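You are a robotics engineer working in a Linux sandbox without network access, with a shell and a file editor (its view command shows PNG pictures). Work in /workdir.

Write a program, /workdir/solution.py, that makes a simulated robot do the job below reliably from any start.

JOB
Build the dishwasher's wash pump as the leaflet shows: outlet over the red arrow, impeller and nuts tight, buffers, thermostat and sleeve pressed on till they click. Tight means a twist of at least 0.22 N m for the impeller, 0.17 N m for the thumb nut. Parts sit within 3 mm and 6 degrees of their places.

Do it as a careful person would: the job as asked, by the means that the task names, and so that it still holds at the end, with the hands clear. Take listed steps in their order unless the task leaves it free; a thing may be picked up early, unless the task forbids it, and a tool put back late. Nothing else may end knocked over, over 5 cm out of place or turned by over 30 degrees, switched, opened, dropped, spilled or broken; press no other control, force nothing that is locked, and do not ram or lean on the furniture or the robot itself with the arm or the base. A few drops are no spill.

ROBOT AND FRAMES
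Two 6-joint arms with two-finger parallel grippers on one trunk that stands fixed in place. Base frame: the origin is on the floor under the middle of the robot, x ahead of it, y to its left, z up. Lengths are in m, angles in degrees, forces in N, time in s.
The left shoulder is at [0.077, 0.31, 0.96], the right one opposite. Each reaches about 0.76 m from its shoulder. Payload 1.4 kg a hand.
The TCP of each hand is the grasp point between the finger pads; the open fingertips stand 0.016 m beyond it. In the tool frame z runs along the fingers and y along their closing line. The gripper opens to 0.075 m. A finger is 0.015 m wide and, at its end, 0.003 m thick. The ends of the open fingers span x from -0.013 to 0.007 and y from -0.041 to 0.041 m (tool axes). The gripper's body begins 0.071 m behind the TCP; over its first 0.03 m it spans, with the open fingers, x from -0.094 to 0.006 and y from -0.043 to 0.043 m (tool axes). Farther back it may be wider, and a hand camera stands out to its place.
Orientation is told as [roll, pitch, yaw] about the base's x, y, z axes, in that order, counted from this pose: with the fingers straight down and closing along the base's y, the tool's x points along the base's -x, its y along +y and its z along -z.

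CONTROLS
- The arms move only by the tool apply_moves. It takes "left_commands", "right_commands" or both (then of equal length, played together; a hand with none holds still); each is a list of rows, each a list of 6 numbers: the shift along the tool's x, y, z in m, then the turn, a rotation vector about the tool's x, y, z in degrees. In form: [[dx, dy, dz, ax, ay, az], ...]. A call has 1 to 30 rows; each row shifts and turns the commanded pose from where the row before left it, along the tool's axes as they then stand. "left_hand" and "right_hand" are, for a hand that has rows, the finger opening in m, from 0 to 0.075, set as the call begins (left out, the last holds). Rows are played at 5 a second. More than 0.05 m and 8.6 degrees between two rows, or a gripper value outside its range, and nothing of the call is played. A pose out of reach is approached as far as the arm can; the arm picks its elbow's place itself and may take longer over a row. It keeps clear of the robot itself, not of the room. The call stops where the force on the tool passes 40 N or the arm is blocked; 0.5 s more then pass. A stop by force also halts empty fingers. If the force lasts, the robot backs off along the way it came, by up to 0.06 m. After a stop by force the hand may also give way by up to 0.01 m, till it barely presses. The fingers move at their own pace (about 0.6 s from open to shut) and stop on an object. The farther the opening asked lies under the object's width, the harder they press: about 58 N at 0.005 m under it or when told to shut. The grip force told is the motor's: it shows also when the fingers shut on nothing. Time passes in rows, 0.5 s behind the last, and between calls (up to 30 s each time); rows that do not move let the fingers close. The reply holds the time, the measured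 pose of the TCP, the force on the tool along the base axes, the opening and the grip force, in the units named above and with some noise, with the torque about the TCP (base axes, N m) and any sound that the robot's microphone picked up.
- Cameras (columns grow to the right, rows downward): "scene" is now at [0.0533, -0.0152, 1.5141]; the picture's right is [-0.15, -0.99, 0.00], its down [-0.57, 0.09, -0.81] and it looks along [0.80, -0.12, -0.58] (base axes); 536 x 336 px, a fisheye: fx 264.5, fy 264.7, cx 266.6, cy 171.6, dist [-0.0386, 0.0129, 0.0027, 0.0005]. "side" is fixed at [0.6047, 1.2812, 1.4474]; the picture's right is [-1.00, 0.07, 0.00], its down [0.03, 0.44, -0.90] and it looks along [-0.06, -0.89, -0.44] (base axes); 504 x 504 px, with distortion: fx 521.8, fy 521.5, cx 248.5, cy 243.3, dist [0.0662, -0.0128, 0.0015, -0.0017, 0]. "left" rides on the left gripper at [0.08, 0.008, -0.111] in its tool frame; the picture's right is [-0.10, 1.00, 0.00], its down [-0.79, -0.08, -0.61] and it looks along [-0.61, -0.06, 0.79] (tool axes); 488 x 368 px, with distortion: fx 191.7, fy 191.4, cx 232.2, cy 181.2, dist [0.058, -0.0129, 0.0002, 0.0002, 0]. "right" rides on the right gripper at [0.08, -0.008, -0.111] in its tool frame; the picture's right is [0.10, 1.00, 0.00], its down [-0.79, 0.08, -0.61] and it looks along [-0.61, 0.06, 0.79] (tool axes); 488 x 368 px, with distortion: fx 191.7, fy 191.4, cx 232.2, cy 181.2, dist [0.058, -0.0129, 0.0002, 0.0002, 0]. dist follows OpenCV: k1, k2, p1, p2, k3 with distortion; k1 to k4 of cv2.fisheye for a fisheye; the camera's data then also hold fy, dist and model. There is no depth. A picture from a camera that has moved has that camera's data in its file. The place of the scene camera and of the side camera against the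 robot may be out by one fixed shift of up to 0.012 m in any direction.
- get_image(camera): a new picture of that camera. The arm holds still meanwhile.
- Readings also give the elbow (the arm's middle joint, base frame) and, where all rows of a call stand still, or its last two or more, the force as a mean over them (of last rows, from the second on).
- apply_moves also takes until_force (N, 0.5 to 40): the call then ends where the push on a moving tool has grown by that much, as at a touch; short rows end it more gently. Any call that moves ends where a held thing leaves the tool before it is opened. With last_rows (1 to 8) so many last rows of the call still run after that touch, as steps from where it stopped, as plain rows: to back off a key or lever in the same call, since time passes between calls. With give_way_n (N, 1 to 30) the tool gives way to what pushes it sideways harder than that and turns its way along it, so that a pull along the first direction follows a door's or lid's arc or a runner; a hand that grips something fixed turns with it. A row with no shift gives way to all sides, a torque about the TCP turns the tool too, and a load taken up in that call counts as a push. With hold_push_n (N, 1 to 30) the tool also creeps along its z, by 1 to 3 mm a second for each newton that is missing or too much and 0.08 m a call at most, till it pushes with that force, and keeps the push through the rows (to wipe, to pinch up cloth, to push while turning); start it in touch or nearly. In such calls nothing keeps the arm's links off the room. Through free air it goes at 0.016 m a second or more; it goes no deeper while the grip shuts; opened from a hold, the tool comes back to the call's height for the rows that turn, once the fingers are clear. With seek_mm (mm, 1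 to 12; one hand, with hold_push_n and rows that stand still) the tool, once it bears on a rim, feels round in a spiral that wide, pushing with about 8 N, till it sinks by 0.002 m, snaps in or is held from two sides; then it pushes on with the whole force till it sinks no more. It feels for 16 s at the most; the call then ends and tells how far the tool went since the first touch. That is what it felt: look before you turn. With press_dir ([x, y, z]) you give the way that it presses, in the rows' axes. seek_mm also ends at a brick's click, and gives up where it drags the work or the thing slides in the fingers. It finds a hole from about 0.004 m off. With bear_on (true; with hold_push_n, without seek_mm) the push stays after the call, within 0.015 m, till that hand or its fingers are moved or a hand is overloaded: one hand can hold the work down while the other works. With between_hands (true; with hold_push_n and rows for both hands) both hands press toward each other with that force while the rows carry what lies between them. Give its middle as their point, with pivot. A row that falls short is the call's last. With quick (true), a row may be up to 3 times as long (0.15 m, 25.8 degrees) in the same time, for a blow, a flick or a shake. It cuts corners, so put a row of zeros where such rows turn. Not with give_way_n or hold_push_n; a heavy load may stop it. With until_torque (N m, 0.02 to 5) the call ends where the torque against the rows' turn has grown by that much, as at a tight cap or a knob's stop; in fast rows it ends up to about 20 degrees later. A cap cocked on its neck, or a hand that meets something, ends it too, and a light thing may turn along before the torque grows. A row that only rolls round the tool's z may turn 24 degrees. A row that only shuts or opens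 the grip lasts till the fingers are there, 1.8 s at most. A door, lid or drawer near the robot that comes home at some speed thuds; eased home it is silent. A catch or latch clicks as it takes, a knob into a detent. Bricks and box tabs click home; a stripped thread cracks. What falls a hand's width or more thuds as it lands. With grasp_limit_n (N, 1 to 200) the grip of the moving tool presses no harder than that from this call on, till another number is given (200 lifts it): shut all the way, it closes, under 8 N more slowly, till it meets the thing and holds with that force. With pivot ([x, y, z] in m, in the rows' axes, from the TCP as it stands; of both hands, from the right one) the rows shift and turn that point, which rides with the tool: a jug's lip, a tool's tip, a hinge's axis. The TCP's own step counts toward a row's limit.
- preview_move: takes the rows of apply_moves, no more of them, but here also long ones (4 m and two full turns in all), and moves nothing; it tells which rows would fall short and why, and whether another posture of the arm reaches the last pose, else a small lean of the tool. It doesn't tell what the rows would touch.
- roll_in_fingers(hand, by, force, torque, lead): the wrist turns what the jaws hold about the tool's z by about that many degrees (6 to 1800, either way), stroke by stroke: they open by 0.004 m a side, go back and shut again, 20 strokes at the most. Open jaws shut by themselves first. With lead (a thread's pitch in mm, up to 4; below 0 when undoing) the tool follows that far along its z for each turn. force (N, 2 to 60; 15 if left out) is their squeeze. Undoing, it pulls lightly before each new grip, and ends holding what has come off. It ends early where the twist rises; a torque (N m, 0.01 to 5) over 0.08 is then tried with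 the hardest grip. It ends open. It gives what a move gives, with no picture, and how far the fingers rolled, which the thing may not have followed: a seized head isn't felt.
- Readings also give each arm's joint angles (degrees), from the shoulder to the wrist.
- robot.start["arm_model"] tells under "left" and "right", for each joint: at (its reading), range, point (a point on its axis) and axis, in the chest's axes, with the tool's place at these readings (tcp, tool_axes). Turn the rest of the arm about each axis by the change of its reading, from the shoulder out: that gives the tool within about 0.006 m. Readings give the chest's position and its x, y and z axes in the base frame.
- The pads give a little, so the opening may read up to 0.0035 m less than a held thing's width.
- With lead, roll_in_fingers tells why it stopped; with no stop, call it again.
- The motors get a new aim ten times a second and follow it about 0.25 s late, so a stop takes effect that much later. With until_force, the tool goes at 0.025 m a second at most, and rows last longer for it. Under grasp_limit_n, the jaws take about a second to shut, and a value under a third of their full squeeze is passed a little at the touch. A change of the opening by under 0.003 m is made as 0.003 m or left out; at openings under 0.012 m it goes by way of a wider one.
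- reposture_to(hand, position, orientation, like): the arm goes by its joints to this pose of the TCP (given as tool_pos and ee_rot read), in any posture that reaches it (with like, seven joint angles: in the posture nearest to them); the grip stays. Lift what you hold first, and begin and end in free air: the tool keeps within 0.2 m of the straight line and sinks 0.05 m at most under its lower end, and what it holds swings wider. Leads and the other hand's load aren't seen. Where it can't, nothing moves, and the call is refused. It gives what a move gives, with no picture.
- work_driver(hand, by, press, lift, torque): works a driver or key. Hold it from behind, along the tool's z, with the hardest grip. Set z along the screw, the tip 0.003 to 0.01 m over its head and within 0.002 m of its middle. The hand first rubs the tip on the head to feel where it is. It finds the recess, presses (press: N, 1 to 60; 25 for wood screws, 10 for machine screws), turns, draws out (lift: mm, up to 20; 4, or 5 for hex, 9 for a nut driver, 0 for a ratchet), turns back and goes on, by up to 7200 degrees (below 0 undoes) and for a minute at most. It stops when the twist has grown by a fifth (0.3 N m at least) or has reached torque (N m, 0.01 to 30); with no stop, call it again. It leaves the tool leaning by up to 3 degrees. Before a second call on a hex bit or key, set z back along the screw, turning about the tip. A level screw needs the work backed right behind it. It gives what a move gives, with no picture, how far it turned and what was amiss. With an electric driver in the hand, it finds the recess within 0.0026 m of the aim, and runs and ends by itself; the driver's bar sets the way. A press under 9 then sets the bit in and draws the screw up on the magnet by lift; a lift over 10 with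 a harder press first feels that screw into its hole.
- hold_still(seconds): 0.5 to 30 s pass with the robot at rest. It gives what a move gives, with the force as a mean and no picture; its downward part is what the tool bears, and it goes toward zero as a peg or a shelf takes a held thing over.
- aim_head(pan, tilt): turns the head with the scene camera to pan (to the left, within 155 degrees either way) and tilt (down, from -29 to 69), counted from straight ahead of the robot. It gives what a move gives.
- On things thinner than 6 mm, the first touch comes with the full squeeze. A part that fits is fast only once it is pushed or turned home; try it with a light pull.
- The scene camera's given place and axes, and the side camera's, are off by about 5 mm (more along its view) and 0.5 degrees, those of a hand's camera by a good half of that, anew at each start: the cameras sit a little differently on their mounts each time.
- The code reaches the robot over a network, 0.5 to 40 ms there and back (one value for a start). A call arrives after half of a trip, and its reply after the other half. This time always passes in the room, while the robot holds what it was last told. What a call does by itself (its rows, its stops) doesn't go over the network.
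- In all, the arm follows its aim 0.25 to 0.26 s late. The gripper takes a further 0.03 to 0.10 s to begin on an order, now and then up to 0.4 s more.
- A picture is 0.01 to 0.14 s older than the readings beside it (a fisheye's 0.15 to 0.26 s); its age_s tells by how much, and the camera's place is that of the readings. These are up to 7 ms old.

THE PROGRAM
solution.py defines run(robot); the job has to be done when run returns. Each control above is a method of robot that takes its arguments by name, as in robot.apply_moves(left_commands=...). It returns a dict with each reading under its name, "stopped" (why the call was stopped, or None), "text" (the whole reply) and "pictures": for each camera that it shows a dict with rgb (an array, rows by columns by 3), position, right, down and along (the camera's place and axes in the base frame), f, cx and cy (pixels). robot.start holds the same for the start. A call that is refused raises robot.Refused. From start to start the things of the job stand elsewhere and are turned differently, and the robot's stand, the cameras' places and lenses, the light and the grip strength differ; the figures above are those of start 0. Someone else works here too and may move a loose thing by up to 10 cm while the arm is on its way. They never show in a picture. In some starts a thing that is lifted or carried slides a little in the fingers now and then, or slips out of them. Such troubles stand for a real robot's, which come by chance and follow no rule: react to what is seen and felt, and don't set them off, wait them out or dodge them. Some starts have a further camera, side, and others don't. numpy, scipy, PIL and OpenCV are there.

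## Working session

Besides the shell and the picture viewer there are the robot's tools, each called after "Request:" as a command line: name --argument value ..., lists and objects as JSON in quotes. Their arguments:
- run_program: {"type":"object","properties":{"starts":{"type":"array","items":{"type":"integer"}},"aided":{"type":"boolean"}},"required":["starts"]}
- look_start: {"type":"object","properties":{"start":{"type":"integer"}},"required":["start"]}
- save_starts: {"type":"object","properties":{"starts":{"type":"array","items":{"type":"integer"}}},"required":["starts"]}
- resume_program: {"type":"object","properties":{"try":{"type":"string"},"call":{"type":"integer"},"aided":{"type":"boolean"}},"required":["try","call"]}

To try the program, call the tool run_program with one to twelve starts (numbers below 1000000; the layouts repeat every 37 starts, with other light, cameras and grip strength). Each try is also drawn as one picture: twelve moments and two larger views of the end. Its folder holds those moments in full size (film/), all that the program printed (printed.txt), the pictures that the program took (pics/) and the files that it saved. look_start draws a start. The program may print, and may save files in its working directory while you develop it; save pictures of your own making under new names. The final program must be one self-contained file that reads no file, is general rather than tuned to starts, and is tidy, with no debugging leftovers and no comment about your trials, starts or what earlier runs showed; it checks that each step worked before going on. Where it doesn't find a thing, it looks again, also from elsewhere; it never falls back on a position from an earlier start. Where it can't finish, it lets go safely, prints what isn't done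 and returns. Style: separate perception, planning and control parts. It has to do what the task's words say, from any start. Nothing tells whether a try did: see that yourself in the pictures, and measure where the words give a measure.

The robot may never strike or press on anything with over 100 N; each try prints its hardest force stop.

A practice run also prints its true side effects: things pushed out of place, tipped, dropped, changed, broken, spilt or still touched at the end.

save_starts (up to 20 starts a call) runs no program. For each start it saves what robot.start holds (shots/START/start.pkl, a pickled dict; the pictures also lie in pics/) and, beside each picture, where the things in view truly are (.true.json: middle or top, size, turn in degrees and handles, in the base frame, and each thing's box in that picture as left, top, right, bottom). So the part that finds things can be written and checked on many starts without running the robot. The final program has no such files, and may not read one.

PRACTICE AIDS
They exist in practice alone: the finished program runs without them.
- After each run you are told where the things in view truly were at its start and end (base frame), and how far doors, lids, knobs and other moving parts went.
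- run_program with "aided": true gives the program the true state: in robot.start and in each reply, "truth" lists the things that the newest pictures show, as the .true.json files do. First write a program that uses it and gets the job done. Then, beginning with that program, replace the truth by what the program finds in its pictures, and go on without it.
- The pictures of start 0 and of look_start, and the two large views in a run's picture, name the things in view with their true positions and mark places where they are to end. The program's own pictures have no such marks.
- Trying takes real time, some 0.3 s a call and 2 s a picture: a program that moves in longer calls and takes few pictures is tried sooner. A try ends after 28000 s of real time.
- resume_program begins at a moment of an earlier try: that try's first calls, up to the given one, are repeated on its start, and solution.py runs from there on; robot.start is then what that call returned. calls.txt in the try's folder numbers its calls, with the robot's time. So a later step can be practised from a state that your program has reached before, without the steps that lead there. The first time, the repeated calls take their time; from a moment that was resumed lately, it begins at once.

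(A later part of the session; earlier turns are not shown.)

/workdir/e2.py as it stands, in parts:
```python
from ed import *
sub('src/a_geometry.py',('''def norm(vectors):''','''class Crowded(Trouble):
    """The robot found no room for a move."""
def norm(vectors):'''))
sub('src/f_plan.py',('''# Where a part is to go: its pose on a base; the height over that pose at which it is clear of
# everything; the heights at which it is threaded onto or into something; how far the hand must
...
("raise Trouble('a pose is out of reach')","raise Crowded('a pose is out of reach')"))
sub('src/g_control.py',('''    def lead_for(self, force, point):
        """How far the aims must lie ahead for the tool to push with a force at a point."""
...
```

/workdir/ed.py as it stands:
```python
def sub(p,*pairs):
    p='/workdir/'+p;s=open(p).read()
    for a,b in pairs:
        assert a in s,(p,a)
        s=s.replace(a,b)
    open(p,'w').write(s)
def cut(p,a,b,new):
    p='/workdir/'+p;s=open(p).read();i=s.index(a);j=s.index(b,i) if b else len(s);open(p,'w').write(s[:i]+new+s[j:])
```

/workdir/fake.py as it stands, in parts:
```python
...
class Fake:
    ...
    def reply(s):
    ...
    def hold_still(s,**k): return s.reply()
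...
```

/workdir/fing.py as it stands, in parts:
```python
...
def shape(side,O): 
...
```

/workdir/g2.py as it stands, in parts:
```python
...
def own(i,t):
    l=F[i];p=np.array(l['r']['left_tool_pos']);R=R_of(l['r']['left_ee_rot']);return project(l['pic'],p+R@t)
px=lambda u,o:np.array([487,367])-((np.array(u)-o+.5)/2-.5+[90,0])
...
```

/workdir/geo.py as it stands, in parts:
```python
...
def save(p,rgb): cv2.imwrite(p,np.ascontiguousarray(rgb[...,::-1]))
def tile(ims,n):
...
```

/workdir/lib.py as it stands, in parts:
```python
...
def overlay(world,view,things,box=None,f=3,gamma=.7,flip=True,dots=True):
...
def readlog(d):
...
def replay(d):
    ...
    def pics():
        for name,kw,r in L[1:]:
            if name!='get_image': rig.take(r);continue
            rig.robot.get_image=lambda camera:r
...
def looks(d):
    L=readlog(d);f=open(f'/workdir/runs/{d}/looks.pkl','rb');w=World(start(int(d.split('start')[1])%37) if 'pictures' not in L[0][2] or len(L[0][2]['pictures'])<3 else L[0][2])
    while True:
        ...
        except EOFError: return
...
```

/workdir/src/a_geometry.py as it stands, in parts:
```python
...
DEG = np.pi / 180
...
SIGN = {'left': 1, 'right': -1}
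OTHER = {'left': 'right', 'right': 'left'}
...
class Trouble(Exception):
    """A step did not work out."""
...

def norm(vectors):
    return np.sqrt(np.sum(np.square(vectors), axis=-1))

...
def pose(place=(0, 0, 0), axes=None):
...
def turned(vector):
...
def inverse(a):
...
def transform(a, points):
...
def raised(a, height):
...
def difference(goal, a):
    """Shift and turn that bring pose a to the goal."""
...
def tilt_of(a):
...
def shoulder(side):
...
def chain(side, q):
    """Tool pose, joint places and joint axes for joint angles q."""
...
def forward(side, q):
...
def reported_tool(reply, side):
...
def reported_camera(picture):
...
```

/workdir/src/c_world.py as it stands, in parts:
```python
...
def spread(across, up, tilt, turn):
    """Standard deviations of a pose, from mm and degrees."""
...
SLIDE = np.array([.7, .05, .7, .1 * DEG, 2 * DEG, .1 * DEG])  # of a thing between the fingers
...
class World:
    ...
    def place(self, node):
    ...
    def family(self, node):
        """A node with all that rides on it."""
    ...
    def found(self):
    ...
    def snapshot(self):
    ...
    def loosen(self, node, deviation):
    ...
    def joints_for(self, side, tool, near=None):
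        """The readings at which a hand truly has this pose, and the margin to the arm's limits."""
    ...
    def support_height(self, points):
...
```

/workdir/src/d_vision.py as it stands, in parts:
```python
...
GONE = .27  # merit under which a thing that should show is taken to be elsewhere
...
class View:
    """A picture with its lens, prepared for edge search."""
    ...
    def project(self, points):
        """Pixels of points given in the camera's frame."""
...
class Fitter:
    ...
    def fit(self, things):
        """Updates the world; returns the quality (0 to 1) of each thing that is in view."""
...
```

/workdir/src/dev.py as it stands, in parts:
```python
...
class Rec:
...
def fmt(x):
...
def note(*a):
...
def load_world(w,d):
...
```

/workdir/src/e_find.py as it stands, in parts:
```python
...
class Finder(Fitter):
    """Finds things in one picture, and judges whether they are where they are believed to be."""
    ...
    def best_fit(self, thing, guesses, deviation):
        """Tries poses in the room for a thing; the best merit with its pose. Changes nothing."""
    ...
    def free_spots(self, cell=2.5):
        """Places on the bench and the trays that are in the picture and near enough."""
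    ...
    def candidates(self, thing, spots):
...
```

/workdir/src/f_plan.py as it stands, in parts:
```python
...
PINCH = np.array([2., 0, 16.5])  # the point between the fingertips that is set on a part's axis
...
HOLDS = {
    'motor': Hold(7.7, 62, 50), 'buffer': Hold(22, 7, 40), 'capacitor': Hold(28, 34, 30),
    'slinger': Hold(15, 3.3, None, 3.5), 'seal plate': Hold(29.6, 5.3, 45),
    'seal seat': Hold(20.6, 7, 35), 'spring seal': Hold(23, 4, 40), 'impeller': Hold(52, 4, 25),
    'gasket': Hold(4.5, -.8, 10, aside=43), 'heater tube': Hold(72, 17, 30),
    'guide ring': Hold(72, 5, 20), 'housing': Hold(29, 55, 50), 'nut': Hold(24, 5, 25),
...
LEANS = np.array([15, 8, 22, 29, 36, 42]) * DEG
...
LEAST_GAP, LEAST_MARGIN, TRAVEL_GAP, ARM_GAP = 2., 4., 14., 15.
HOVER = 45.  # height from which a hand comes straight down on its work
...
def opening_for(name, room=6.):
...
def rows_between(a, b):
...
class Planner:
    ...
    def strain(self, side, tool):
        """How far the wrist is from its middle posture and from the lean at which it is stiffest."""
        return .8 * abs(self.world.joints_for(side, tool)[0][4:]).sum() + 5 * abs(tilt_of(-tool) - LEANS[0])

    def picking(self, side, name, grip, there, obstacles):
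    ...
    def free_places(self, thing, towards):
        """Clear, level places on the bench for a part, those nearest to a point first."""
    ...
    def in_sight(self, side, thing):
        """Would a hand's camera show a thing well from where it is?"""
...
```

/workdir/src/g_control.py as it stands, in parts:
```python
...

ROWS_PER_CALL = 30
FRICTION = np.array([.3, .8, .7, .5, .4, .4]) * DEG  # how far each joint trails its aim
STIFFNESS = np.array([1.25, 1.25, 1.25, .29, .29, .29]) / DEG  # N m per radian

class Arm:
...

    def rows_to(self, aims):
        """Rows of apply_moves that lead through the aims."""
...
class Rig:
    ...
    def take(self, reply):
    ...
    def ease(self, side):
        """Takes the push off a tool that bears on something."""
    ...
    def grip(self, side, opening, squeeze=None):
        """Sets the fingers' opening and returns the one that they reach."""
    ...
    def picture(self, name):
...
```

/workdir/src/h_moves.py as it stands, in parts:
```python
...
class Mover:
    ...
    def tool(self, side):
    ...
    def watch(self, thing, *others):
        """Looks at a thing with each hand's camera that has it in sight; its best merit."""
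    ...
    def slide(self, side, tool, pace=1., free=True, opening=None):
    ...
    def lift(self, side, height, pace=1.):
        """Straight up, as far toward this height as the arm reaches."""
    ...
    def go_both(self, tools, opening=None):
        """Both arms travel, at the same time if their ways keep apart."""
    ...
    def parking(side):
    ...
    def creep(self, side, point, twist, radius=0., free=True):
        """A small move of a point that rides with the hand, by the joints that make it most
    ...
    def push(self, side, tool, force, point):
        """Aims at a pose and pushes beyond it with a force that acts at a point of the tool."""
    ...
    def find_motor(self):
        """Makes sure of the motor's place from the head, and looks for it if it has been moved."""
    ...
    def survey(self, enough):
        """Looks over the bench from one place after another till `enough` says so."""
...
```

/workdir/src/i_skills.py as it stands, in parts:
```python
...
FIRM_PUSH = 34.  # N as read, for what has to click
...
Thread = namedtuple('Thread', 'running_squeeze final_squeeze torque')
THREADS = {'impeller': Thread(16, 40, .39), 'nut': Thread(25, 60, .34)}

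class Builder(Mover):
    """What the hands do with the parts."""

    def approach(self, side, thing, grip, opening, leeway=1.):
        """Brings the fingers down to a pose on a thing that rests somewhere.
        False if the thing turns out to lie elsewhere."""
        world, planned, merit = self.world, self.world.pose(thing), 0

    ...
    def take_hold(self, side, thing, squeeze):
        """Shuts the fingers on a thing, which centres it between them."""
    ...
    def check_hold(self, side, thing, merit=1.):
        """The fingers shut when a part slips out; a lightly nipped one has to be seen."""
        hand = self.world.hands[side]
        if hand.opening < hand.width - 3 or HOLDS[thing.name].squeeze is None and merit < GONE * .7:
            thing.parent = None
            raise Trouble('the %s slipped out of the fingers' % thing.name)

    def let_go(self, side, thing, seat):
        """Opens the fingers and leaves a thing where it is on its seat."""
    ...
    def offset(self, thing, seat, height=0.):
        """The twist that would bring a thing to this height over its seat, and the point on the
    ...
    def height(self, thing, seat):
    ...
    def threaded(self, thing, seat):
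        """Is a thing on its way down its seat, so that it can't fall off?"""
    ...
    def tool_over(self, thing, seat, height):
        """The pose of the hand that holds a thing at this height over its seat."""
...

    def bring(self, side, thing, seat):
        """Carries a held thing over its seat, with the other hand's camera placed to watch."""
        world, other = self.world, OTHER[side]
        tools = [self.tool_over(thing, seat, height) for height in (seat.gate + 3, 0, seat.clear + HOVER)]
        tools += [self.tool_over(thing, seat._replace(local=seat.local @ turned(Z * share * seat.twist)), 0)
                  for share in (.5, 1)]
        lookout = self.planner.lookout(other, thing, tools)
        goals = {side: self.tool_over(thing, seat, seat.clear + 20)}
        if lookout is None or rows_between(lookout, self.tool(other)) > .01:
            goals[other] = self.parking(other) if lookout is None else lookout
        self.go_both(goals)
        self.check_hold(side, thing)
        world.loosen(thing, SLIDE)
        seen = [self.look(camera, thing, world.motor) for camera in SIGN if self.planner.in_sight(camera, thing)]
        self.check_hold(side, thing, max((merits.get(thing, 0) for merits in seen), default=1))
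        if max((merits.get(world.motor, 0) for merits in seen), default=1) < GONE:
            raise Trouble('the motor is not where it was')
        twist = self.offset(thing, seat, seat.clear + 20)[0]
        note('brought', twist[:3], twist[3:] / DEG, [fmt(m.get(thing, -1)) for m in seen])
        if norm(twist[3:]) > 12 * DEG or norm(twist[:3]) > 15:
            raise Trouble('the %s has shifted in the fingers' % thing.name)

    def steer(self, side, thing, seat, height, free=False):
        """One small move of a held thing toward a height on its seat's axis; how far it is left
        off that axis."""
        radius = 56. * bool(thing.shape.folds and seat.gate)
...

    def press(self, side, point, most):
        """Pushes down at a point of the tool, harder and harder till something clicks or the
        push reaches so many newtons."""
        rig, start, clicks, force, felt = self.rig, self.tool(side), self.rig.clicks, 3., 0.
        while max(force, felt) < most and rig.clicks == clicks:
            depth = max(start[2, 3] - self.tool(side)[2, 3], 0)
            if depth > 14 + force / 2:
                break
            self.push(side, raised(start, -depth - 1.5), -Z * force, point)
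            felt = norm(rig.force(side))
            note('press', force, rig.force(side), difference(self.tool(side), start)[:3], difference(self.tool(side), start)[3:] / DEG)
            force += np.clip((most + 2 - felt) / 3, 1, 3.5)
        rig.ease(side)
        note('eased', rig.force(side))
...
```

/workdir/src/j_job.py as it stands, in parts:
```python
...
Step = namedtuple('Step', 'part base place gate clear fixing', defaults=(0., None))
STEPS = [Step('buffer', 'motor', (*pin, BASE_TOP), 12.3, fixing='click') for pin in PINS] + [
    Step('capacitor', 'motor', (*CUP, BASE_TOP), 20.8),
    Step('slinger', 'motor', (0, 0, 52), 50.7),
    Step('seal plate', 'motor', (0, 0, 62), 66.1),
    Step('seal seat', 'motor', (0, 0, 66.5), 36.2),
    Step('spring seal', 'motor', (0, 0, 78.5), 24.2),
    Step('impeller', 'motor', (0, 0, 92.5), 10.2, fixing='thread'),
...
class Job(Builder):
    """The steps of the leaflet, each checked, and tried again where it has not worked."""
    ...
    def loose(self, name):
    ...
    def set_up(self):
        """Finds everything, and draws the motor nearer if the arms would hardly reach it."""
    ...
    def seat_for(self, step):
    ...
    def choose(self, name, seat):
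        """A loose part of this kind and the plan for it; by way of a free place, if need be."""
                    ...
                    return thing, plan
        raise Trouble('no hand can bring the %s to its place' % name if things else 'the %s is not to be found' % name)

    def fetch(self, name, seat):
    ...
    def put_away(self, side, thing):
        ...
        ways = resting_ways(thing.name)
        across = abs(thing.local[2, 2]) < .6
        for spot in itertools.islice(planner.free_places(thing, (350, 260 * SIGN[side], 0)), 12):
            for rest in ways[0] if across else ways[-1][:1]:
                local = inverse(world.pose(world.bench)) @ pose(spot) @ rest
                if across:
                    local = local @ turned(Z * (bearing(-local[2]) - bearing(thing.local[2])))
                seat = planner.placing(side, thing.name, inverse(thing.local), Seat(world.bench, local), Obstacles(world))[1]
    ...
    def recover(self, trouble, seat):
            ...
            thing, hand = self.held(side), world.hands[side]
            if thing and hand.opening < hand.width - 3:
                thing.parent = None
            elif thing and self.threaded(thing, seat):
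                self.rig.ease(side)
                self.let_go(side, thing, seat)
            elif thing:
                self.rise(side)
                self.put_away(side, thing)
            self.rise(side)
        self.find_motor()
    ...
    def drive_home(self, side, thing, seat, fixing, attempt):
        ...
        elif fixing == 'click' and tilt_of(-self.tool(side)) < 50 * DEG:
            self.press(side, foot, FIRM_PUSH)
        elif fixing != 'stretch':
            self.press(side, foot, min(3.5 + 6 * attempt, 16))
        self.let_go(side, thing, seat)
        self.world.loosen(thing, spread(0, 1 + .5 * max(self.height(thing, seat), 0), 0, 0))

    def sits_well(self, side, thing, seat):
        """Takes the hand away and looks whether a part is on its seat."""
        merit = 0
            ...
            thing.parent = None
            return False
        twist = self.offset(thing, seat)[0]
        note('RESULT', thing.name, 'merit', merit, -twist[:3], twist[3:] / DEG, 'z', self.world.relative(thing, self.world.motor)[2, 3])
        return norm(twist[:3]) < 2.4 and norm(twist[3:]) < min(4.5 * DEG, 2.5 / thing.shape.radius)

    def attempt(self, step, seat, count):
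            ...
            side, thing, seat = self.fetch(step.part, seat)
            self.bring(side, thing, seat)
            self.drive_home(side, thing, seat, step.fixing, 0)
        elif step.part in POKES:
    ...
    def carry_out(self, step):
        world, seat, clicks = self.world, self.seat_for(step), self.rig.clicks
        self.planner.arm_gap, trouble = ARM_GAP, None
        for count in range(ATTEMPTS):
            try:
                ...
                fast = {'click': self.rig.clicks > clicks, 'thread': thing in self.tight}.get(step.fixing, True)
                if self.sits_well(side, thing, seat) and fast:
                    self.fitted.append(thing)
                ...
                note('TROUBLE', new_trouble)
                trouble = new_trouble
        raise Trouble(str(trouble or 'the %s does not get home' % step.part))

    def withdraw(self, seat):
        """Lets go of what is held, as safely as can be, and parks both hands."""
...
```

```bash
cd /workdir && cat > e1.py <<'E'
from ed import *
sub('src/a_geometry.py',('''def norm(vectors):''','''class Lost(Trouble):
    """A thing is nowhere in sight."""


def norm(vectors):'''))
sub('src/g_control.py',('''    def rows_to(self, aims):''','''    def lead(self):
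        """How far the aim lies ahead of the tool."""
        return norm(difference(forward(self.side, self.aim), forward(self.side, self.q))[:3])

    def rows_to(self, aims):'''),
('''ROWS_PER_CALL = 30
''','''ROWS_PER_CALL = 30
LONGEST_LEAD = 114.  # of the aim over the tool; with much more the arm counts as blocked
'''))
sub('src/f_plan.py',('''        """How far the wrist is from its middle posture and from the lean at which it is stiffest."""
        return .8 * abs(self.world.joints_for(side, tool)[0][4:]).sum() + 5 * abs(tilt_of(-tool) - LEANS[0])
''','''        """How far an arm is from its middle posture, and from the lean and the short reach at
        which it is stiffest."""
        return (.8 * abs(self.world.joints_for(side, tool)[0][4:]).sum() + 5 * abs(tilt_of(-tool) - LEANS[0])
                + (norm((tool[:3, 3] - shoulder(side))[:2]) / 330) ** 2)
'''))
sub('src/i_skills.py',
("THREADS = {'impeller': Thread(16, 40, .39), 'nut': Thread(25, 60, .34)}","THREADS = {'impeller': Thread(24, 40, .39), 'nut': Thread(35, 60, .34)}"),
('''    """What the hands do with the parts."""
''','''    """What the hands do with the parts."""

    def __init__(self, robot):
        super().__init__(robot)
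        self.origins = {}  # where on the bench each part was last taken up
'''),
('''            return False
        self.take_hold(side, thing, HOLDS[thing.name].squeeze)
''','''            return False
        if thing.parent is self.world.bench:
            self.origins[thing] = thing.local
        self.take_hold(side, thing, HOLDS[thing.name].squeeze)
'''),
('''        """The fingers shut when a part slips out; a lightly nipped one has to be seen."""
        hand = self.world.hands[side]
        if hand.opening < hand.width - 3 or HOLDS[thing.name].squeeze is None and merit < GONE * .7:
            thing.parent = None
            raise Trouble('the %s slipped out of the fingers' % thing.name)
''','''        """The fingers shut when a part slips out; a lightly nipped one has to be seen."""
        hand = self.world.hands[side]
        if hand.opening < hand.width - 3 or HOLDS[thing.name].squeeze is None and merit < GONE * .7:
            raise Trouble('the %s slipped out of the fingers' % thing.name)
'''),
('''        """Pushes down at a point of the tool, harder and harder till something clicks or the
        push reaches so many newtons."""
        rig, start, clicks, force, felt = self.rig, self.tool(side), self.rig.clicks, 3., 0.
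        while max(force, felt) < most and rig.clicks == clicks:
            depth = max(start[2, 3] - self.tool(side)[2, 3], 0)
            if depth > 14 + force / 2:
                break
            self.push(side, raised(start, -depth - 1.5), -Z * force, point)
            felt = norm(rig.force(side))
''','''        """Pushes down at a point of the tool, harder and harder till something clicks, the push
        reaches so many newtons, or the tool has come to rest beyond the expected way."""
        rig, start, clicks, force, felt, depth = self.rig, self.tool(side), self.rig.clicks, 3., 0., 0.
        while max(force, felt) < most and rig.clicks == clicks:
            self.push(side, raised(start, -depth - 1.5), -Z * force, point)
            before, depth = depth, max(start[2, 3] - self.tool(side)[2, 3], 0)
            felt, room = norm(rig.force(side)), LONGEST_LEAD / rig.arms[side].lead() - 1
            if way + force / 6 < depth < before + 1.5 or depth > way + 10 or room < .03:
                break
'''),
('''            force += np.clip((most + 2 - felt) / 3, 1, 3.5)
''','''            force += min(np.clip((most + 2 - felt) / 3, 1, 3.5 if depth < before + 3 else 1), room * force)
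'''),
("def press(self, side, point, most):","def press(self, side, point, most, way=12.):"),
)
cut('src/i_skills.py','    def bring(','    def steer(','''    def bring(self, side, thing, seat):
        """Carries a held thing over its seat, with the other hand's camera placed to watch.
        True if the motor shows there, or what has been fitted to it."""
        world, other = self.world, OTHER[side]
        tools = [self.tool_over(thing, seat, height) for height in (seat.gate + 3, 0, seat.clear + HOVER)]
        tools += [self.tool_over(thing, seat._replace(local=seat.local @ turned(Z * share * seat.twist)), 0)
                  for share in (.5, 1)]
        lookout = self.planner.lookout(other, thing, tools)
        goals = {side: self.tool_over(thing, seat, seat.clear + 20)}
        if lookout is None or rows_between(lookout, self.tool(other)) > .01:
            goals[other] = self.parking(other) if lookout is None else lookout
        self.go_both(goals)
        self.check_hold(side, thing)
        world.loosen(thing, SLIDE)
        seen = [self.look(camera, thing, world.motor) for camera in SIGN if self.planner.in_sight(camera, thing)]
        self.check_hold(side, thing, max((merits.get(thing, 0) for merits in seen), default=1))
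        twist = self.offset(thing, seat, seat.clear + 20)[0]
        pump = [merits[member] for merits in seen for member in world.family(world.motor)
                if member in merits and member.shape.radius > 30]
        note('brought', twist[:3], twist[3:] / DEG, [fmt(m.get(thing, -1)) for m in seen], [fmt(m) for m in pump])
        if norm(twist[3:]) > 12 * DEG or norm(twist[:3]) > 15:
            raise Trouble('the %s has shifted in the fingers' % thing.name)
        return max(pump, default=1) > GONE

''')
sub('src/j_job.py',
("Step('spring seal', 'motor', (0, 0, 78.5), 24.2),","Step('spring seal', 'motor', (0, 0, 78.5), 24.2, fixing='push'),"),
('''        raise Trouble('no hand can bring the %s to its place' % name if things else 'the %s is not to be found' % name)
''','''        if things:
            raise Trouble('no hand can bring the %s to its place' % name)
        raise Lost('the %s is not to be found' % name)
'''),
('''        across = abs(thing.local[2, 2]) < .6
        for spot in itertools.islice(planner.free_places(thing, (350, 260 * SIGN[side], 0)), 12):
''','''        across = abs(thing.local[2, 2]) < .6
        origin = transform(world.pose(world.bench) @ self.origins.get(thing, pose()), thing.shape.middle)
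        origin[2] = world.support_height(origin)
        spots = itertools.islice(planner.free_places(thing, (350, 260 * SIGN[side], 0)), 12)
        for spot in itertools.chain(spots, [origin] * (thing in self.origins)):
'''),
('''            if thing and hand.opening < hand.width - 3:
                thing.parent = None
            elif thing and self.threaded(thing, seat):
                self.rig.ease(side)
                self.let_go(side, thing, seat)
''','''            if thing and self.threaded(thing, seat):
                self.rig.ease(side)
                self.let_go(side, thing, seat)
                world.loosen(thing, spread(0, 1 + .5 * max(self.height(thing, seat), 0), 0, 0))
            elif thing and hand.opening < hand.width - 3:
                thing.parent = None
'''),
('''            self.press(side, foot, FIRM_PUSH)
''','''            self.press(side, foot, FIRM_PUSH)
        elif fixing == 'push':
            self.press(side, foot, FIRM_PUSH, self.height(thing, seat) - 2)
'''),
('''    def sits_well(self, side, thing, seat):
''','''    def sits_well(self, side, thing, seat, leeway):
'''),
("        return norm(twist[:3]) < 2.4 and norm(twist[3:]) < min(4.5 * DEG, 2.5 / thing.shape.radius)",
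 "        return max(norm(twist[:2]) - 1, abs(twist[2]), norm(twist[3:]) * thing.shape.radius) < leeway"),
('''            self.bring(side, thing, seat)
''','''            if not self.bring(side, thing, seat):
                self.find_motor()
                self.bring(side, thing, seat)
'''),
("                if self.sits_well(side, thing, seat) and fast:","                if self.sits_well(side, thing, seat, 4 if step.fixing in ('click', 'thread') else 2.4) and fast:"),
('''                trouble = new_trouble
''','''                if isinstance(new_trouble, Lost) and isinstance(last_trouble, Lost):
                    raise
                trouble = last_trouble = new_trouble
'''),
("        self.planner.arm_gap, trouble = ARM_GAP, None\n","        self.planner.arm_gap, trouble, last_trouble = ARM_GAP, None, None\n"),
)
E
python e1.py && cat > x7.py <<'E'
import json
def nip_test(job,name,widths):
    w=job.world
    job.survey(lambda: job.loose(name))
    thing,plan=job.choose(name,job.seat_for(STEPS[3]));side=plan.side
    look=job.planner.lookout
    job.approach(side,thing,plan.grip,opening_for(name),.5)
    for width,limit in widths:
        job.rig.grip(side,width,limit);job.rig.take(job.rig.robot.hold_still(seconds=1));note('NIP',name,width,limit,w.hands[side].opening,job.rig.reply[side+'_finger_force'])
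        keep=w.snapshot();Finder(w,job.rig.picture(side)).fit([]);v=job.rig.picture(side)
        start=job.tool(side);job.lift(side,12);note('lifted',w.hands[side].opening,job.rig.reply[side+'_finger_force']);job.rig.picture(side);job.slide(side,start,.5)
        job.rig.grip(side,opening_for(name),200);w.loosen(thing,spread(2,.1,.1,0));job.look(side,thing)
        job.creep(side,transform(job.tool(side),PINCH),difference(w.pose(thing)@plan.grip@pose(PINCH),job.tool(side)@pose(PINCH))*(1,1,1,0,0,0))
    job.lift(side,60)
def run(robot):
    robot=Rec(robot);job=Job(robot);w=job.world;s=int(os.getcwd().split('start')[-1])
    todo=json.load(open('/workdir/todo.json')).get(str(s),list(range(18)));step=STEPS[0]
    try:
        job.set_up();note('motor now',w.place(w.motor))
        for k in todo:
            if k==100: nip_test(job,'slinger',[(16,200),(15.2,200),(14.6,200),(14,200),(0,1),(0,2)]);continue
            if k==101: nip_test(job,'sleeve',[(38,200),(37,200),(36,200),(34.5,200),(0,1),(0,2)]);continue
            step=STEPS[k];note('STEP',k,step.part,time.time()-robot.t,time.process_time())
            try: job.carry_out(step)
            except Trouble as e:
                note('FAILED',k,e);job.withdraw(job.seat_for(step))
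                if step.part in ('seal plate','housing','heater tube','sleeve'): break
        job.go_both({side:job.parking(side) for side in SIGN})
    except Exception: note(traceback.format_exc())
    note('END',time.time()-robot.t,time.process_time())
E
echo '{"15":[100,101],"9":[100,101],"4":[101,100]}' > todo.json; ./mk.sh x7.py
```

```text
(no output)
```

Request:
run_program --starts '[15,9,4]'

```text
start 15: the program ran to its end; ended at 73 s after 64 calls; force stops 0; side effects: wp slinger is still touched; picture: runs/013_start15/film.png
truly, at the start (base frame, m): wash motor middle [0.57, -0.08, 0.804], turned -90.0 degrees; slinger ring middle [0.445, 0.3, 0.748], turned -90.0 degrees; seal plate middle [0.648, 0.265, 0.751], turned -90.0 degrees; seal seat middle [0.445, 0.25, 0.75], turned -90.0 degrees; spring seal middle [0.445, 0.198, 0.751], turned -90.0 degrees; housing gasket middle [0.658, 0.138, 0.754], turned -90.0 degrees; heater tube middle [0.523, 0.28, 0.758], turned -90.0 degrees; guide ring middle [0.538, 0.175, 0.754], turned -90.0 degrees; pump housing middle [0.648, -0.328, 0.781], turned -90.0 degrees; clamp ring middle [0.588, -0.455, 0.75], turned -90.0 degrees; motor capacitor middle [0.518, -0.282, 0.774], turned -90.0 degrees; impeller middle [0.458, 0.13, 0.752], turned -90.0 degrees; thumb nut middle [0.445, -0.3, 0.751], turned -90.0 degrees; thumb nut middle [0.474, -0.565, 0.747], turned -146.0 degrees; thumb nut middle [0.39, -0.379, 0.747], turned 99.0 degrees; thermostat middle [0.548, -0.334, 0.751], turned 146.0 degrees
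truly, at the end (base frame, m): wash motor middle [0.464, -0.043, 0.804], turned -100.0 degrees; slinger ring middle [0.446, 0.3, 0.748], turned -90.0 degrees; seal plate middle [0.648, 0.265, 0.751], turned -90.0 degrees; seal seat middle [0.445, 0.25, 0.75], turned -90.0 degrees; spring seal middle [0.445, 0.198, 0.751], turned -90.0 degrees; housing gasket middle [0.658, 0.138, 0.754], turned -90.0 degrees; heater tube middle [0.523, 0.28, 0.758], turned -90.0 degrees; guide ring middle [0.538, 0.175, 0.754], turned -90.0 degrees; pump housing middle [0.648, -0.328, 0.781], turned -90.0 degrees; clamp ring middle [0.588, -0.455, 0.75], turned -90.0 degrees; motor capacitor middle [0.518, -0.282, 0.774], turned -90.0 degrees; impeller middle [0.458, 0.13, 0.752], turned -90.0 degrees; thumb nut middle [0.445, -0.3, 0.751], turned -90.0 degrees; thumb nut middle [0.39, -0.379, 0.747], turned 99.0 degrees; thermostat middle [0.548, -0.334, 0.751], turned 146.0 degrees; inlet sleeve middle [0.668, -0.455, 0.764], turned -90.0 degrees

start 9: the program ran to its end; ended at 134 s after 118 calls; force stops 0; side effects: none; picture: runs/013_start9/film.png
truly, at the start (base frame, m): wash motor middle [0.57, 0.07, 0.804], turned -90.0 degrees; slinger ring middle [0.445, 0.45, 0.748], turned -90.0 degrees; seal plate middle [0.648, 0.415, 0.751], turned -90.0 degrees; seal seat middle [0.445, 0.4, 0.75], turned -90.0 degrees; spring seal middle [0.422, 0.338, 0.751], turned -148.0 degrees; housing gasket middle [0.658, 0.288, 0.754], turned -90.0 degrees; heater tube middle [0.523, 0.43, 0.758], turned -90.0 degrees; guide ring middle [0.538, 0.325, 0.754], turned -90.0 degrees; pump housing middle [0.648, -0.178, 0.781], turned -90.0 degrees; clamp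 ring middle [0.588, -0.305, 0.75], turned -90.0 degrees; motor capacitor middle [0.518, -0.132, 0.774], turned -90.0 degrees; impeller middle [0.458, 0.28, 0.752], turned -90.0 degrees; thumb nut middle [0.445, -0.15, 0.751], turned -90.0 degrees; thumb nut middle [0.445, -0.21, 0.751], turned -90.0 degrees; thumb nut middle [0.424, -0.266, 0.751], turned -7.0 degrees; thermostat middle [0.455, -0.409, 0.747], turned 136.0 degrees
truly, at the end (base frame, m): wash motor middle [0.462, 0.027, 0.804], turned -89.0 degrees; slinger ring middle [0.448, 0.453, 0.749], turned -96.0 degrees; seal plate middle [0.648, 0.415, 0.751], turned -90.0 degrees; seal seat middle [0.445, 0.4, 0.75], turned -90.0 degrees; spring seal middle [0.422, 0.338, 0.751], turned -148.0 degrees; housing gasket middle [0.658, 0.288, 0.754], turned -90.0 degrees; heater tube middle [0.523, 0.43, 0.758], turned -90.0 degrees; guide ring middle [0.538, 0.325, 0.754], turned -90.0 degrees; pump housing middle [0.648, -0.178, 0.781], turned -90.0 degrees; clamp ring middle [0.588, -0.305, 0.75], turned -90.0 degrees; motor capacitor middle [0.518, -0.132, 0.774], turned -90.0 degrees; impeller middle [0.458, 0.28, 0.753], turned -90.0 degrees; thumb nut middle [0.445, -0.15, 0.751], turned -90.0 degrees; thumb nut middle [0.445, -0.21, 0.751], turned -90.0 degrees; thumb nut middle [0.424, -0.266, 0.751], turned -7.0 degrees; thermostat middle [0.455, -0.409, 0.747], turned 136.0 degrees

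start 4: the program ran to its end; ended at 129 s after 89 calls; force stops 0; side effects: none; picture: runs/013_start4/film.png
truly, at the start (base frame, m): wash motor middle [0.52, -0.03, 0.804], turned -90.0 degrees; slinger ring middle [0.395, 0.35, 0.748], turned -90.0 degrees; seal plate middle [0.598, 0.315, 0.751], turned -90.0 degrees; seal seat middle [0.395, 0.3, 0.75], turned -90.0 degrees; spring seal middle [0.395, 0.248, 0.751], turned -90.0 degrees; housing gasket middle [0.608, 0.188, 0.754], turned -90.0 degrees; heater tube middle [0.473, 0.33, 0.758], turned -90.0 degrees; guide ring middle [0.488, 0.225, 0.754], turned -90.0 degrees; pump housing middle [0.598, -0.278, 0.781], turned -90.0 degrees; clamp ring middle [0.538, -0.405, 0.75], turned -90.0 degrees; motor capacitor middle [0.468, -0.232, 0.774], turned -90.0 degrees; impeller middle [0.408, 0.18, 0.752], turned -90.0 degrees; thumb nut middle [0.395, -0.25, 0.751], turned -90.0 degrees; thumb nut middle [0.337, -0.288, 0.747], turned -72.0 degrees; thumb nut middle [0.436, -0.28, 0.751], turned -164.0 degrees; thermostat middle [0.372, -0.429, 0.751], turned 36.0 degrees
truly, at the end (base frame, m): wash motor middle [0.417, 0.001, 0.804], turned -100.0 degrees; slinger ring middle [0.395, 0.35, 0.748], turned -90.0 degrees; seal plate middle [0.598, 0.315, 0.751], turned -90.0 degrees; seal seat middle [0.395, 0.3, 0.75], turned -90.0 degrees; spring seal middle [0.395, 0.248, 0.751], turned -90.0 degrees; housing gasket middle [0.608, 0.188, 0.754], turned -90.0 degrees; heater tube middle [0.473, 0.33, 0.758], turned -90.0 degrees; guide ring middle [0.488, 0.225, 0.754], turned -90.0 degrees; pump housing middle [0.534, -0.302, 0.781], turned -88.0 degrees; clamp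 ring middle [0.538, -0.405, 0.75], turned -90.0 degrees; motor capacitor middle [0.468, -0.232, 0.774], turned -90.0 degrees; impeller middle [0.408, 0.18, 0.752], turned -90.0 degrees; thumb nut middle [0.395, -0.25, 0.751], turned -90.0 degrees; thumb nut middle [0.337, -0.288, 0.747], turned -72.0 degrees; thumb nut middle [0.436, -0.28, 0.751], turned -163.0 degrees; thermostat middle [0.372, -0.429, 0.751], turned 36.0 degrees
```

```bash
cd /workdir; for s in 15 9 4; do echo == $s; grep -vE 'creep|look|refit|survey' runs/013_start$s/notes.txt | cut -c1-170 | tail -32; done
```

```text
== 15
   6    6.0 motor 0.55
   9   11.0 turns thermostat [0.71 0.43] [ 0.04 -0.04]
   9   11.0 turns housing [-3.24 -3.   -3.66] [ 0.01  0.07 -0.08]
  19   27.6 at grip motor [0.21 0.02 1.68] [ 0.63  0.2  -2.28]
  20   28.7 gripped motor 8.00 54.90
  35   48.7 dragged 121.54 124.47 14.59
  39   52.5 motor now [469.92 -40.32 740.  ]
  52   63.5 at grip slinger [-0.44 -0.09 -0.79] [0.26 3.14 0.51]
  54   66.2 NIP slinger 16 200 16.30 0.10
  57   67.2 lifted 16.30 0.10
  63   71.9 cut stopped in row 1 (left hand): the held thing left the tool; the commanded pose is now the measured one []
  64   72.7 Traceback (most recent call last):
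  File "solution.py", line 2577, in run
    if k==100: nip_test(job,'slinger',[(16,200),(15.2,200),(14.6,200),(14,200),(0,1),(0,2)]);continue
               ~~~~~~~~^^^^^^^^^^^^^^^^^^^^^^^^^^^^^^^^^^^^^^^^^^^^^^^^^^^^^^^^^^^^^^^^^^^^^
  File "solution.py", line 2565, in nip_test
    job.rig.grip(side,width,limit);job.rig.take(job.rig.robot.hold_still(seconds=1));note('NIP',name,width,limit,w.hands[side].opening,job.rig.reply[side+'_finger_force']
    ~~~~~~~~~~~~^^^^^^^^^^^^^^^^^^
  File "solution.py", line 1720, in grip
    self.play({side: [self.arms[side].aim] * 2}, **options)
    ~~~~~~~~~^^^^^^^^^^^^^^^^^^^^^^^^^^^^^^^^^^^^^^^^^^^^^^
  File "solution.py", line 1684, in play
    raise Trouble(reply['stopped']) if reply['stopped'] else Crowded('a move fell short')
<run_path>.Trouble: stopped in row 1 (left hand): the held thing left the tool; the commanded pose is now the measured one

  64   72.7 END 107.89 11.63
== 9
  72   98.5 at grip slinger [0.15 0.15 1.  ] [-0.25  1.24  0.31]
  74  101.1 NIP slinger 16 200 15.80 0.00
  77  102.1 lifted 15.80 0.00
  84  107.7 NIP slinger 15.20 200 14.90 1.10
  87  108.7 lifted 14.90 1.50
  94  119.0 NIP slinger 14.60 200 14.90 0.50
  97  119.9 lifted 14.90 0.30
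 104  125.2 NIP slinger 14 200 14.20 2.00
 107  126.2 lifted 14.20 0.60
 114  131.6 NIP slinger 0 1 13.70 0.90
 117  133.3 cut stopped in row 2 (left hand): the held thing left the tool; the commanded pose is now the measured one []
 118  134.1 Traceback (most recent call last):
  File "solution.py", line 2577, in run
    if k==100: nip_test(job,'slinger',[(16,200),(15.2,200),(14.6,200),(14,200),(0,1),(0,2)]);continue
               ~~~~~~~~^^^^^^^^^^^^^^^^^^^^^^^^^^^^^^^^^^^^^^^^^^^^^^^^^^^^^^^^^^^^^^^^^^^^^
  File "solution.py", line 2567, in nip_test
    start=job.tool(side);job.lift(side,12);note('lifted',w.hands[side].opening,job.rig.reply[side+'_finger_force']);job.rig.picture(side);job.slide(side,start,.5)
                         ~~~~~~~~^^^^^^^^^
  File "solution.py", line 1790, in lift
    return self.slide(side, goal, pace)
           ~~~~~~~~~~^^^^^^^^^^^^^^^^^^
  File "solution.py", line 1783, in slide
    self.rig.glide({side: path}, free, opening)
    ~~~~~~~~~~~~~~^^^^^^^^^^^^^^^^^^^^^^^^^^^^^
  File "solution.py", line 1690, in glide
    self.play({side: aims for side, (aims, _) in plans.items()}, **options)
    ~~~~~~~~~^^^^^^^^^^^^^^^^^^^^^^^^^^^^^^^^^^^^^^^^^^^^^^^^^^^^^^^^^^^^^^
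  File "solution.py", line 1684, in play
    raise Trouble(reply['stopped']) if reply['stopped'] else Crowded('a move fell short')
<run_path>.Trouble: stopped in row 2 (left hand): the held thing left the tool; the commanded pose is now the measured one

 118  134.1 END 253.71 19.45
== 4
   6    7.6 motor 0.66
   9   12.4 turns thermostat [0.57 0.41] [ 0.03 -0.03]
   9   12.4 turns housing [-2.99 -3.91 -3.16] [ 0.09 -0.13  0.04]
  15   23.9 lost housing 0.07
  15   23.9 turns housing [-3.34 -4.59 -4.47] [ 0.35 -0.2  -0.15]
  42   65.9 at grip motor [-0.54  0.24  0.62] [ 0.98  0.83 -2.34]
  43   67.2 gripped motor 7.80 46.80
  58   87.4 dragged 119.60 120.02 15.05
  62   91.2 motor now [426.19  -1.8  740.01]
  89  128.5 Traceback (most recent call last):
  File "solution.py", line 2578, in run
    if k==101: nip_test(job,'sleeve',[(38,200),(37,200),(36,200),(34.5,200),(0,1),(0,2)]);continue
               ~~~~~~~~^^^^^^^^^^^^^^^^^^^^^^^^^^^^^^^^^^^^^^^^^^^^^^^^^^^^^^^^^^^^^^^^^^
  File "solution.py", line 2561, in nip_test
    thing,plan=job.choose(name,job.seat_for(STEPS[3]));side=plan.side
               ~~~~~~~~~~^^^^^^^^^^^^^^^^^^^^^^^^^^^^^
  File "solution.py", line 2360, in choose
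    raise Lost('the %s is not to be found' % name)
<run_path>.Lost: the sleeve is not to be found

  89  128.5 END 167.28 24.75
```

```bash
cd /workdir && export OMP_NUM_THREADS=1; cat > q1.py <<'E'
from lib import *
ims=[]
L=readlog('013_start9')
for n,(name,kw,r) in enumerate(L):
    if name=='get_image' and n>72:
        im=r['pictures']['left']['rgb'][::-1,::-1];H,W=im.shape[:2]
        p=r['pictures']['left'];c=reported_camera(p);t=reported_tool(L[n-1][2] if 'left_tool_pos' in L[n-1][2] else L[n-2][2],'left')
        u=View(p,None).project(transform(inverse(c)@t,PINCH));x,y=int(W-1-u[0]),int(H-1-u[1])
        a=cv2.resize(np.ascontiguousarray(im[y-30:y+30,x-30:x+30]),(240,240),interpolation=cv2.INTER_CUBIC);a=(255*(a/255)**.5).astype(np.uint8)
        cv2.putText(a,f"{n} {r.get('left_grip_width')} {r.get('left_finger_force')}",(3,14),0,.5,(255,0,0));ims.append(a)
save('v/a.png',tile(ims,4))
E
python q1.py; grep -E 'survey|lost|look' runs/013_start4/notes.txt | cut -c1-150 | tail -22
```

```text
  68   97.2 look right {}
  68   97.2 survey missing ['sleeve']
  70  100.0 look left {}
  71  100.0 look right {}
  71  100.0 survey missing ['sleeve']
  73  102.8 look left {}
  74  102.8 look right {}
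  74  102.8 survey missing ['sleeve']
  76  105.9 look left {}
  77  105.9 look right {}
  77  105.9 survey missing ['sleeve']
  79  110.4 look left {}
  79  110.4 survey missing ['sleeve']
  82  118.9 look right {}
  82  118.9 survey missing ['sleeve']
  84  123.0 look left {}
  85  123.0 look right {}
  85  123.0 survey missing ['sleeve']
  87  126.0 look left {}
  87  126.0 survey missing ['sleeve']
  89  128.5 look right {}
  89  128.5 survey missing ['sleeve']
```

View /workdir/v/a.png

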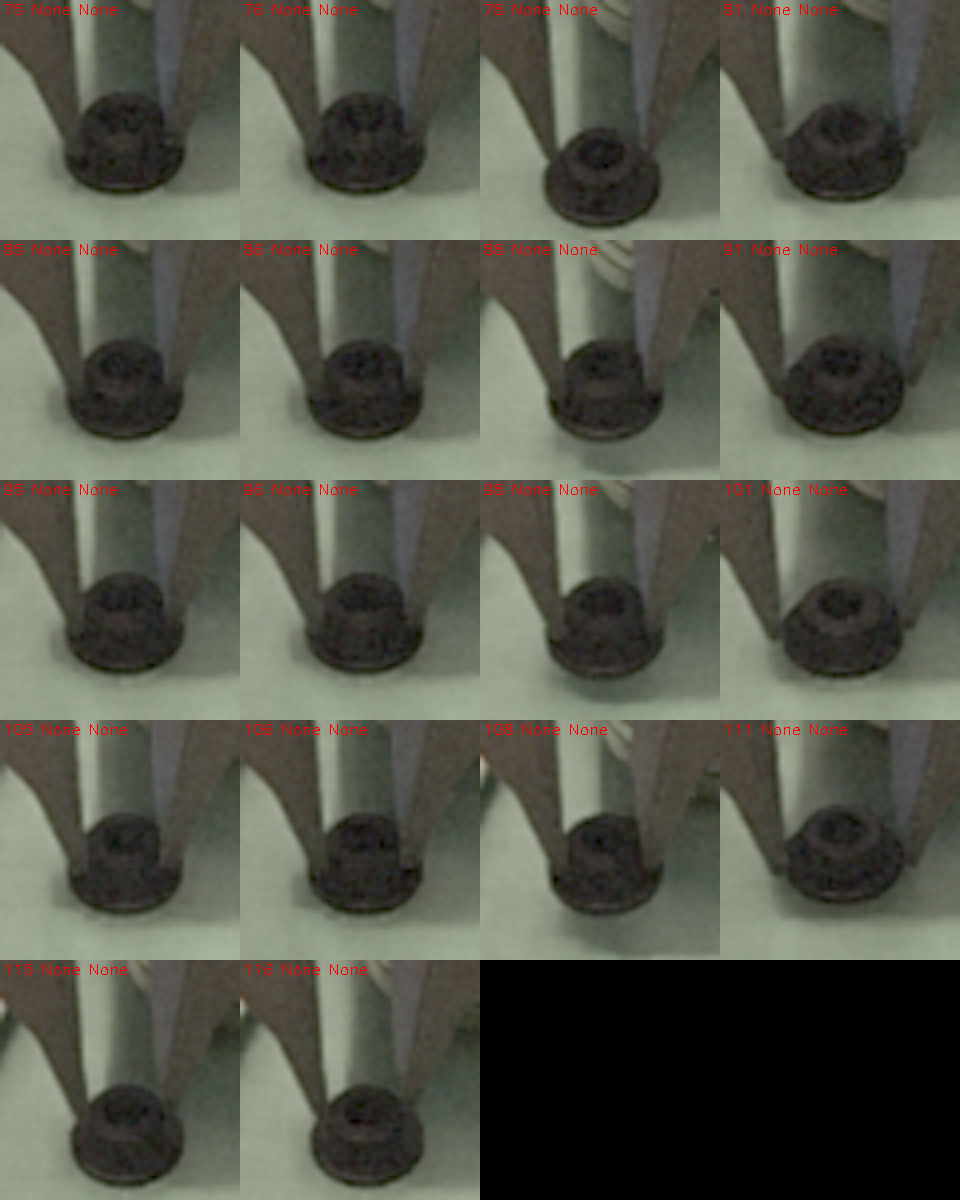

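```bash
cd /workdir && export OMP_NUM_THREADS=1; cat > q1.py <<'E'
from lib import *
ims=[]
for n,w,v,wanted,a,b in looks('013_start4'):
    if n in (9,12,15,68,77):
        load_world(w,b);v=v()
        if v.camera.name!='right': continue
        ims.append(overlay(w,v,w.found(),f=1.3))
        F=Finder(w,v);th=next(p for p in w.parts if p.name=='sleeve')
        g=w.pose(w.trays[1])@pose((104.5,-84,4))
        print(n,g[:3,3],F.best_fit(th,[g],spread(8,.3,.3,0))[0],[(m,t[:3,3]) for m,_,t,_ in F.candidates(th,F.free_spots())],[(p.name,w.place(p)[:2].round()) for p in w.parts if p.parent and w.place(p)[1]<-100])
save('v/a.png',tile(ims,2))
E
python q1.py; grep -E 'look right' runs/013_start4/notes.txt | head -8
```

```text
9 [ 616.49 -411.7   744.  ] 0.3627286451846575 [] []
12 [ 627.79 -407.04  744.  ] 0.32150613001669504 [] [('buffer', array([ 537., -522.])), ('capacitor', array([ 478., -233.])), ('housing', array([ 598., -273.])), ('nut', array([ 446., -284.])), ('thermostat', array([ 376., -428.])), ('clamp ring', array([ 549., -409.])), ('buffer', array([ 412., -518.])), ('nut', array([ 404., -254.]))]
15 [ 626.14 -408.05  744.  ] 0 [] [('buffer', array([ 535., -523.])), ('capacitor', array([ 476., -235.])), ('housing', array([ 533., -299.])), ('nut', array([ 445., -285.])), ('thermostat', array([ 373., -427.])), ('clamp ring', array([ 547., -410.])), ('buffer', array([ 410., -518.])), ('nut', array([ 403., -255.]))]
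68 [ 624.52 -410.43  744.64] 0.16247190024897373 [] [('buffer', array([ 532., -524.])), ('capacitor', array([ 476., -237.])), ('housing', array([ 532., -301.])), ('nut', array([ 444., -286.])), ('thermostat', array([ 373., -426.])), ('clamp ring', array([ 546., -412.])), ('buffer', array([ 405., -516.])), ('nut', array([ 403., -256.])), ('nut', array([ 341., -294.]))]
77 [ 624.27 -410.68  744.75] 0.3388809449811928 [] [('buffer', array([ 531., -524.])), ('capacitor', array([ 476., -238.])), ('housing', array([ 532., -301.])), ('nut', array([ 444., -287.])), ('thermostat', array([ 372., -427.])), ('clamp ring', array([ 545., -412.])), ('buffer', array([ 404., -517.])), ('nut', array([ 403., -256.])), ('nut', array([ 344., -294.]))]
   9   12.4 look right {}
  12   21.0 look right {}
  15   23.9 look right {}
  18   28.2 look right {}
  21   31.4 look right {}
  26   43.5 look right {}
  29   47.4 look right {}
  33   53.1 look right {}
```

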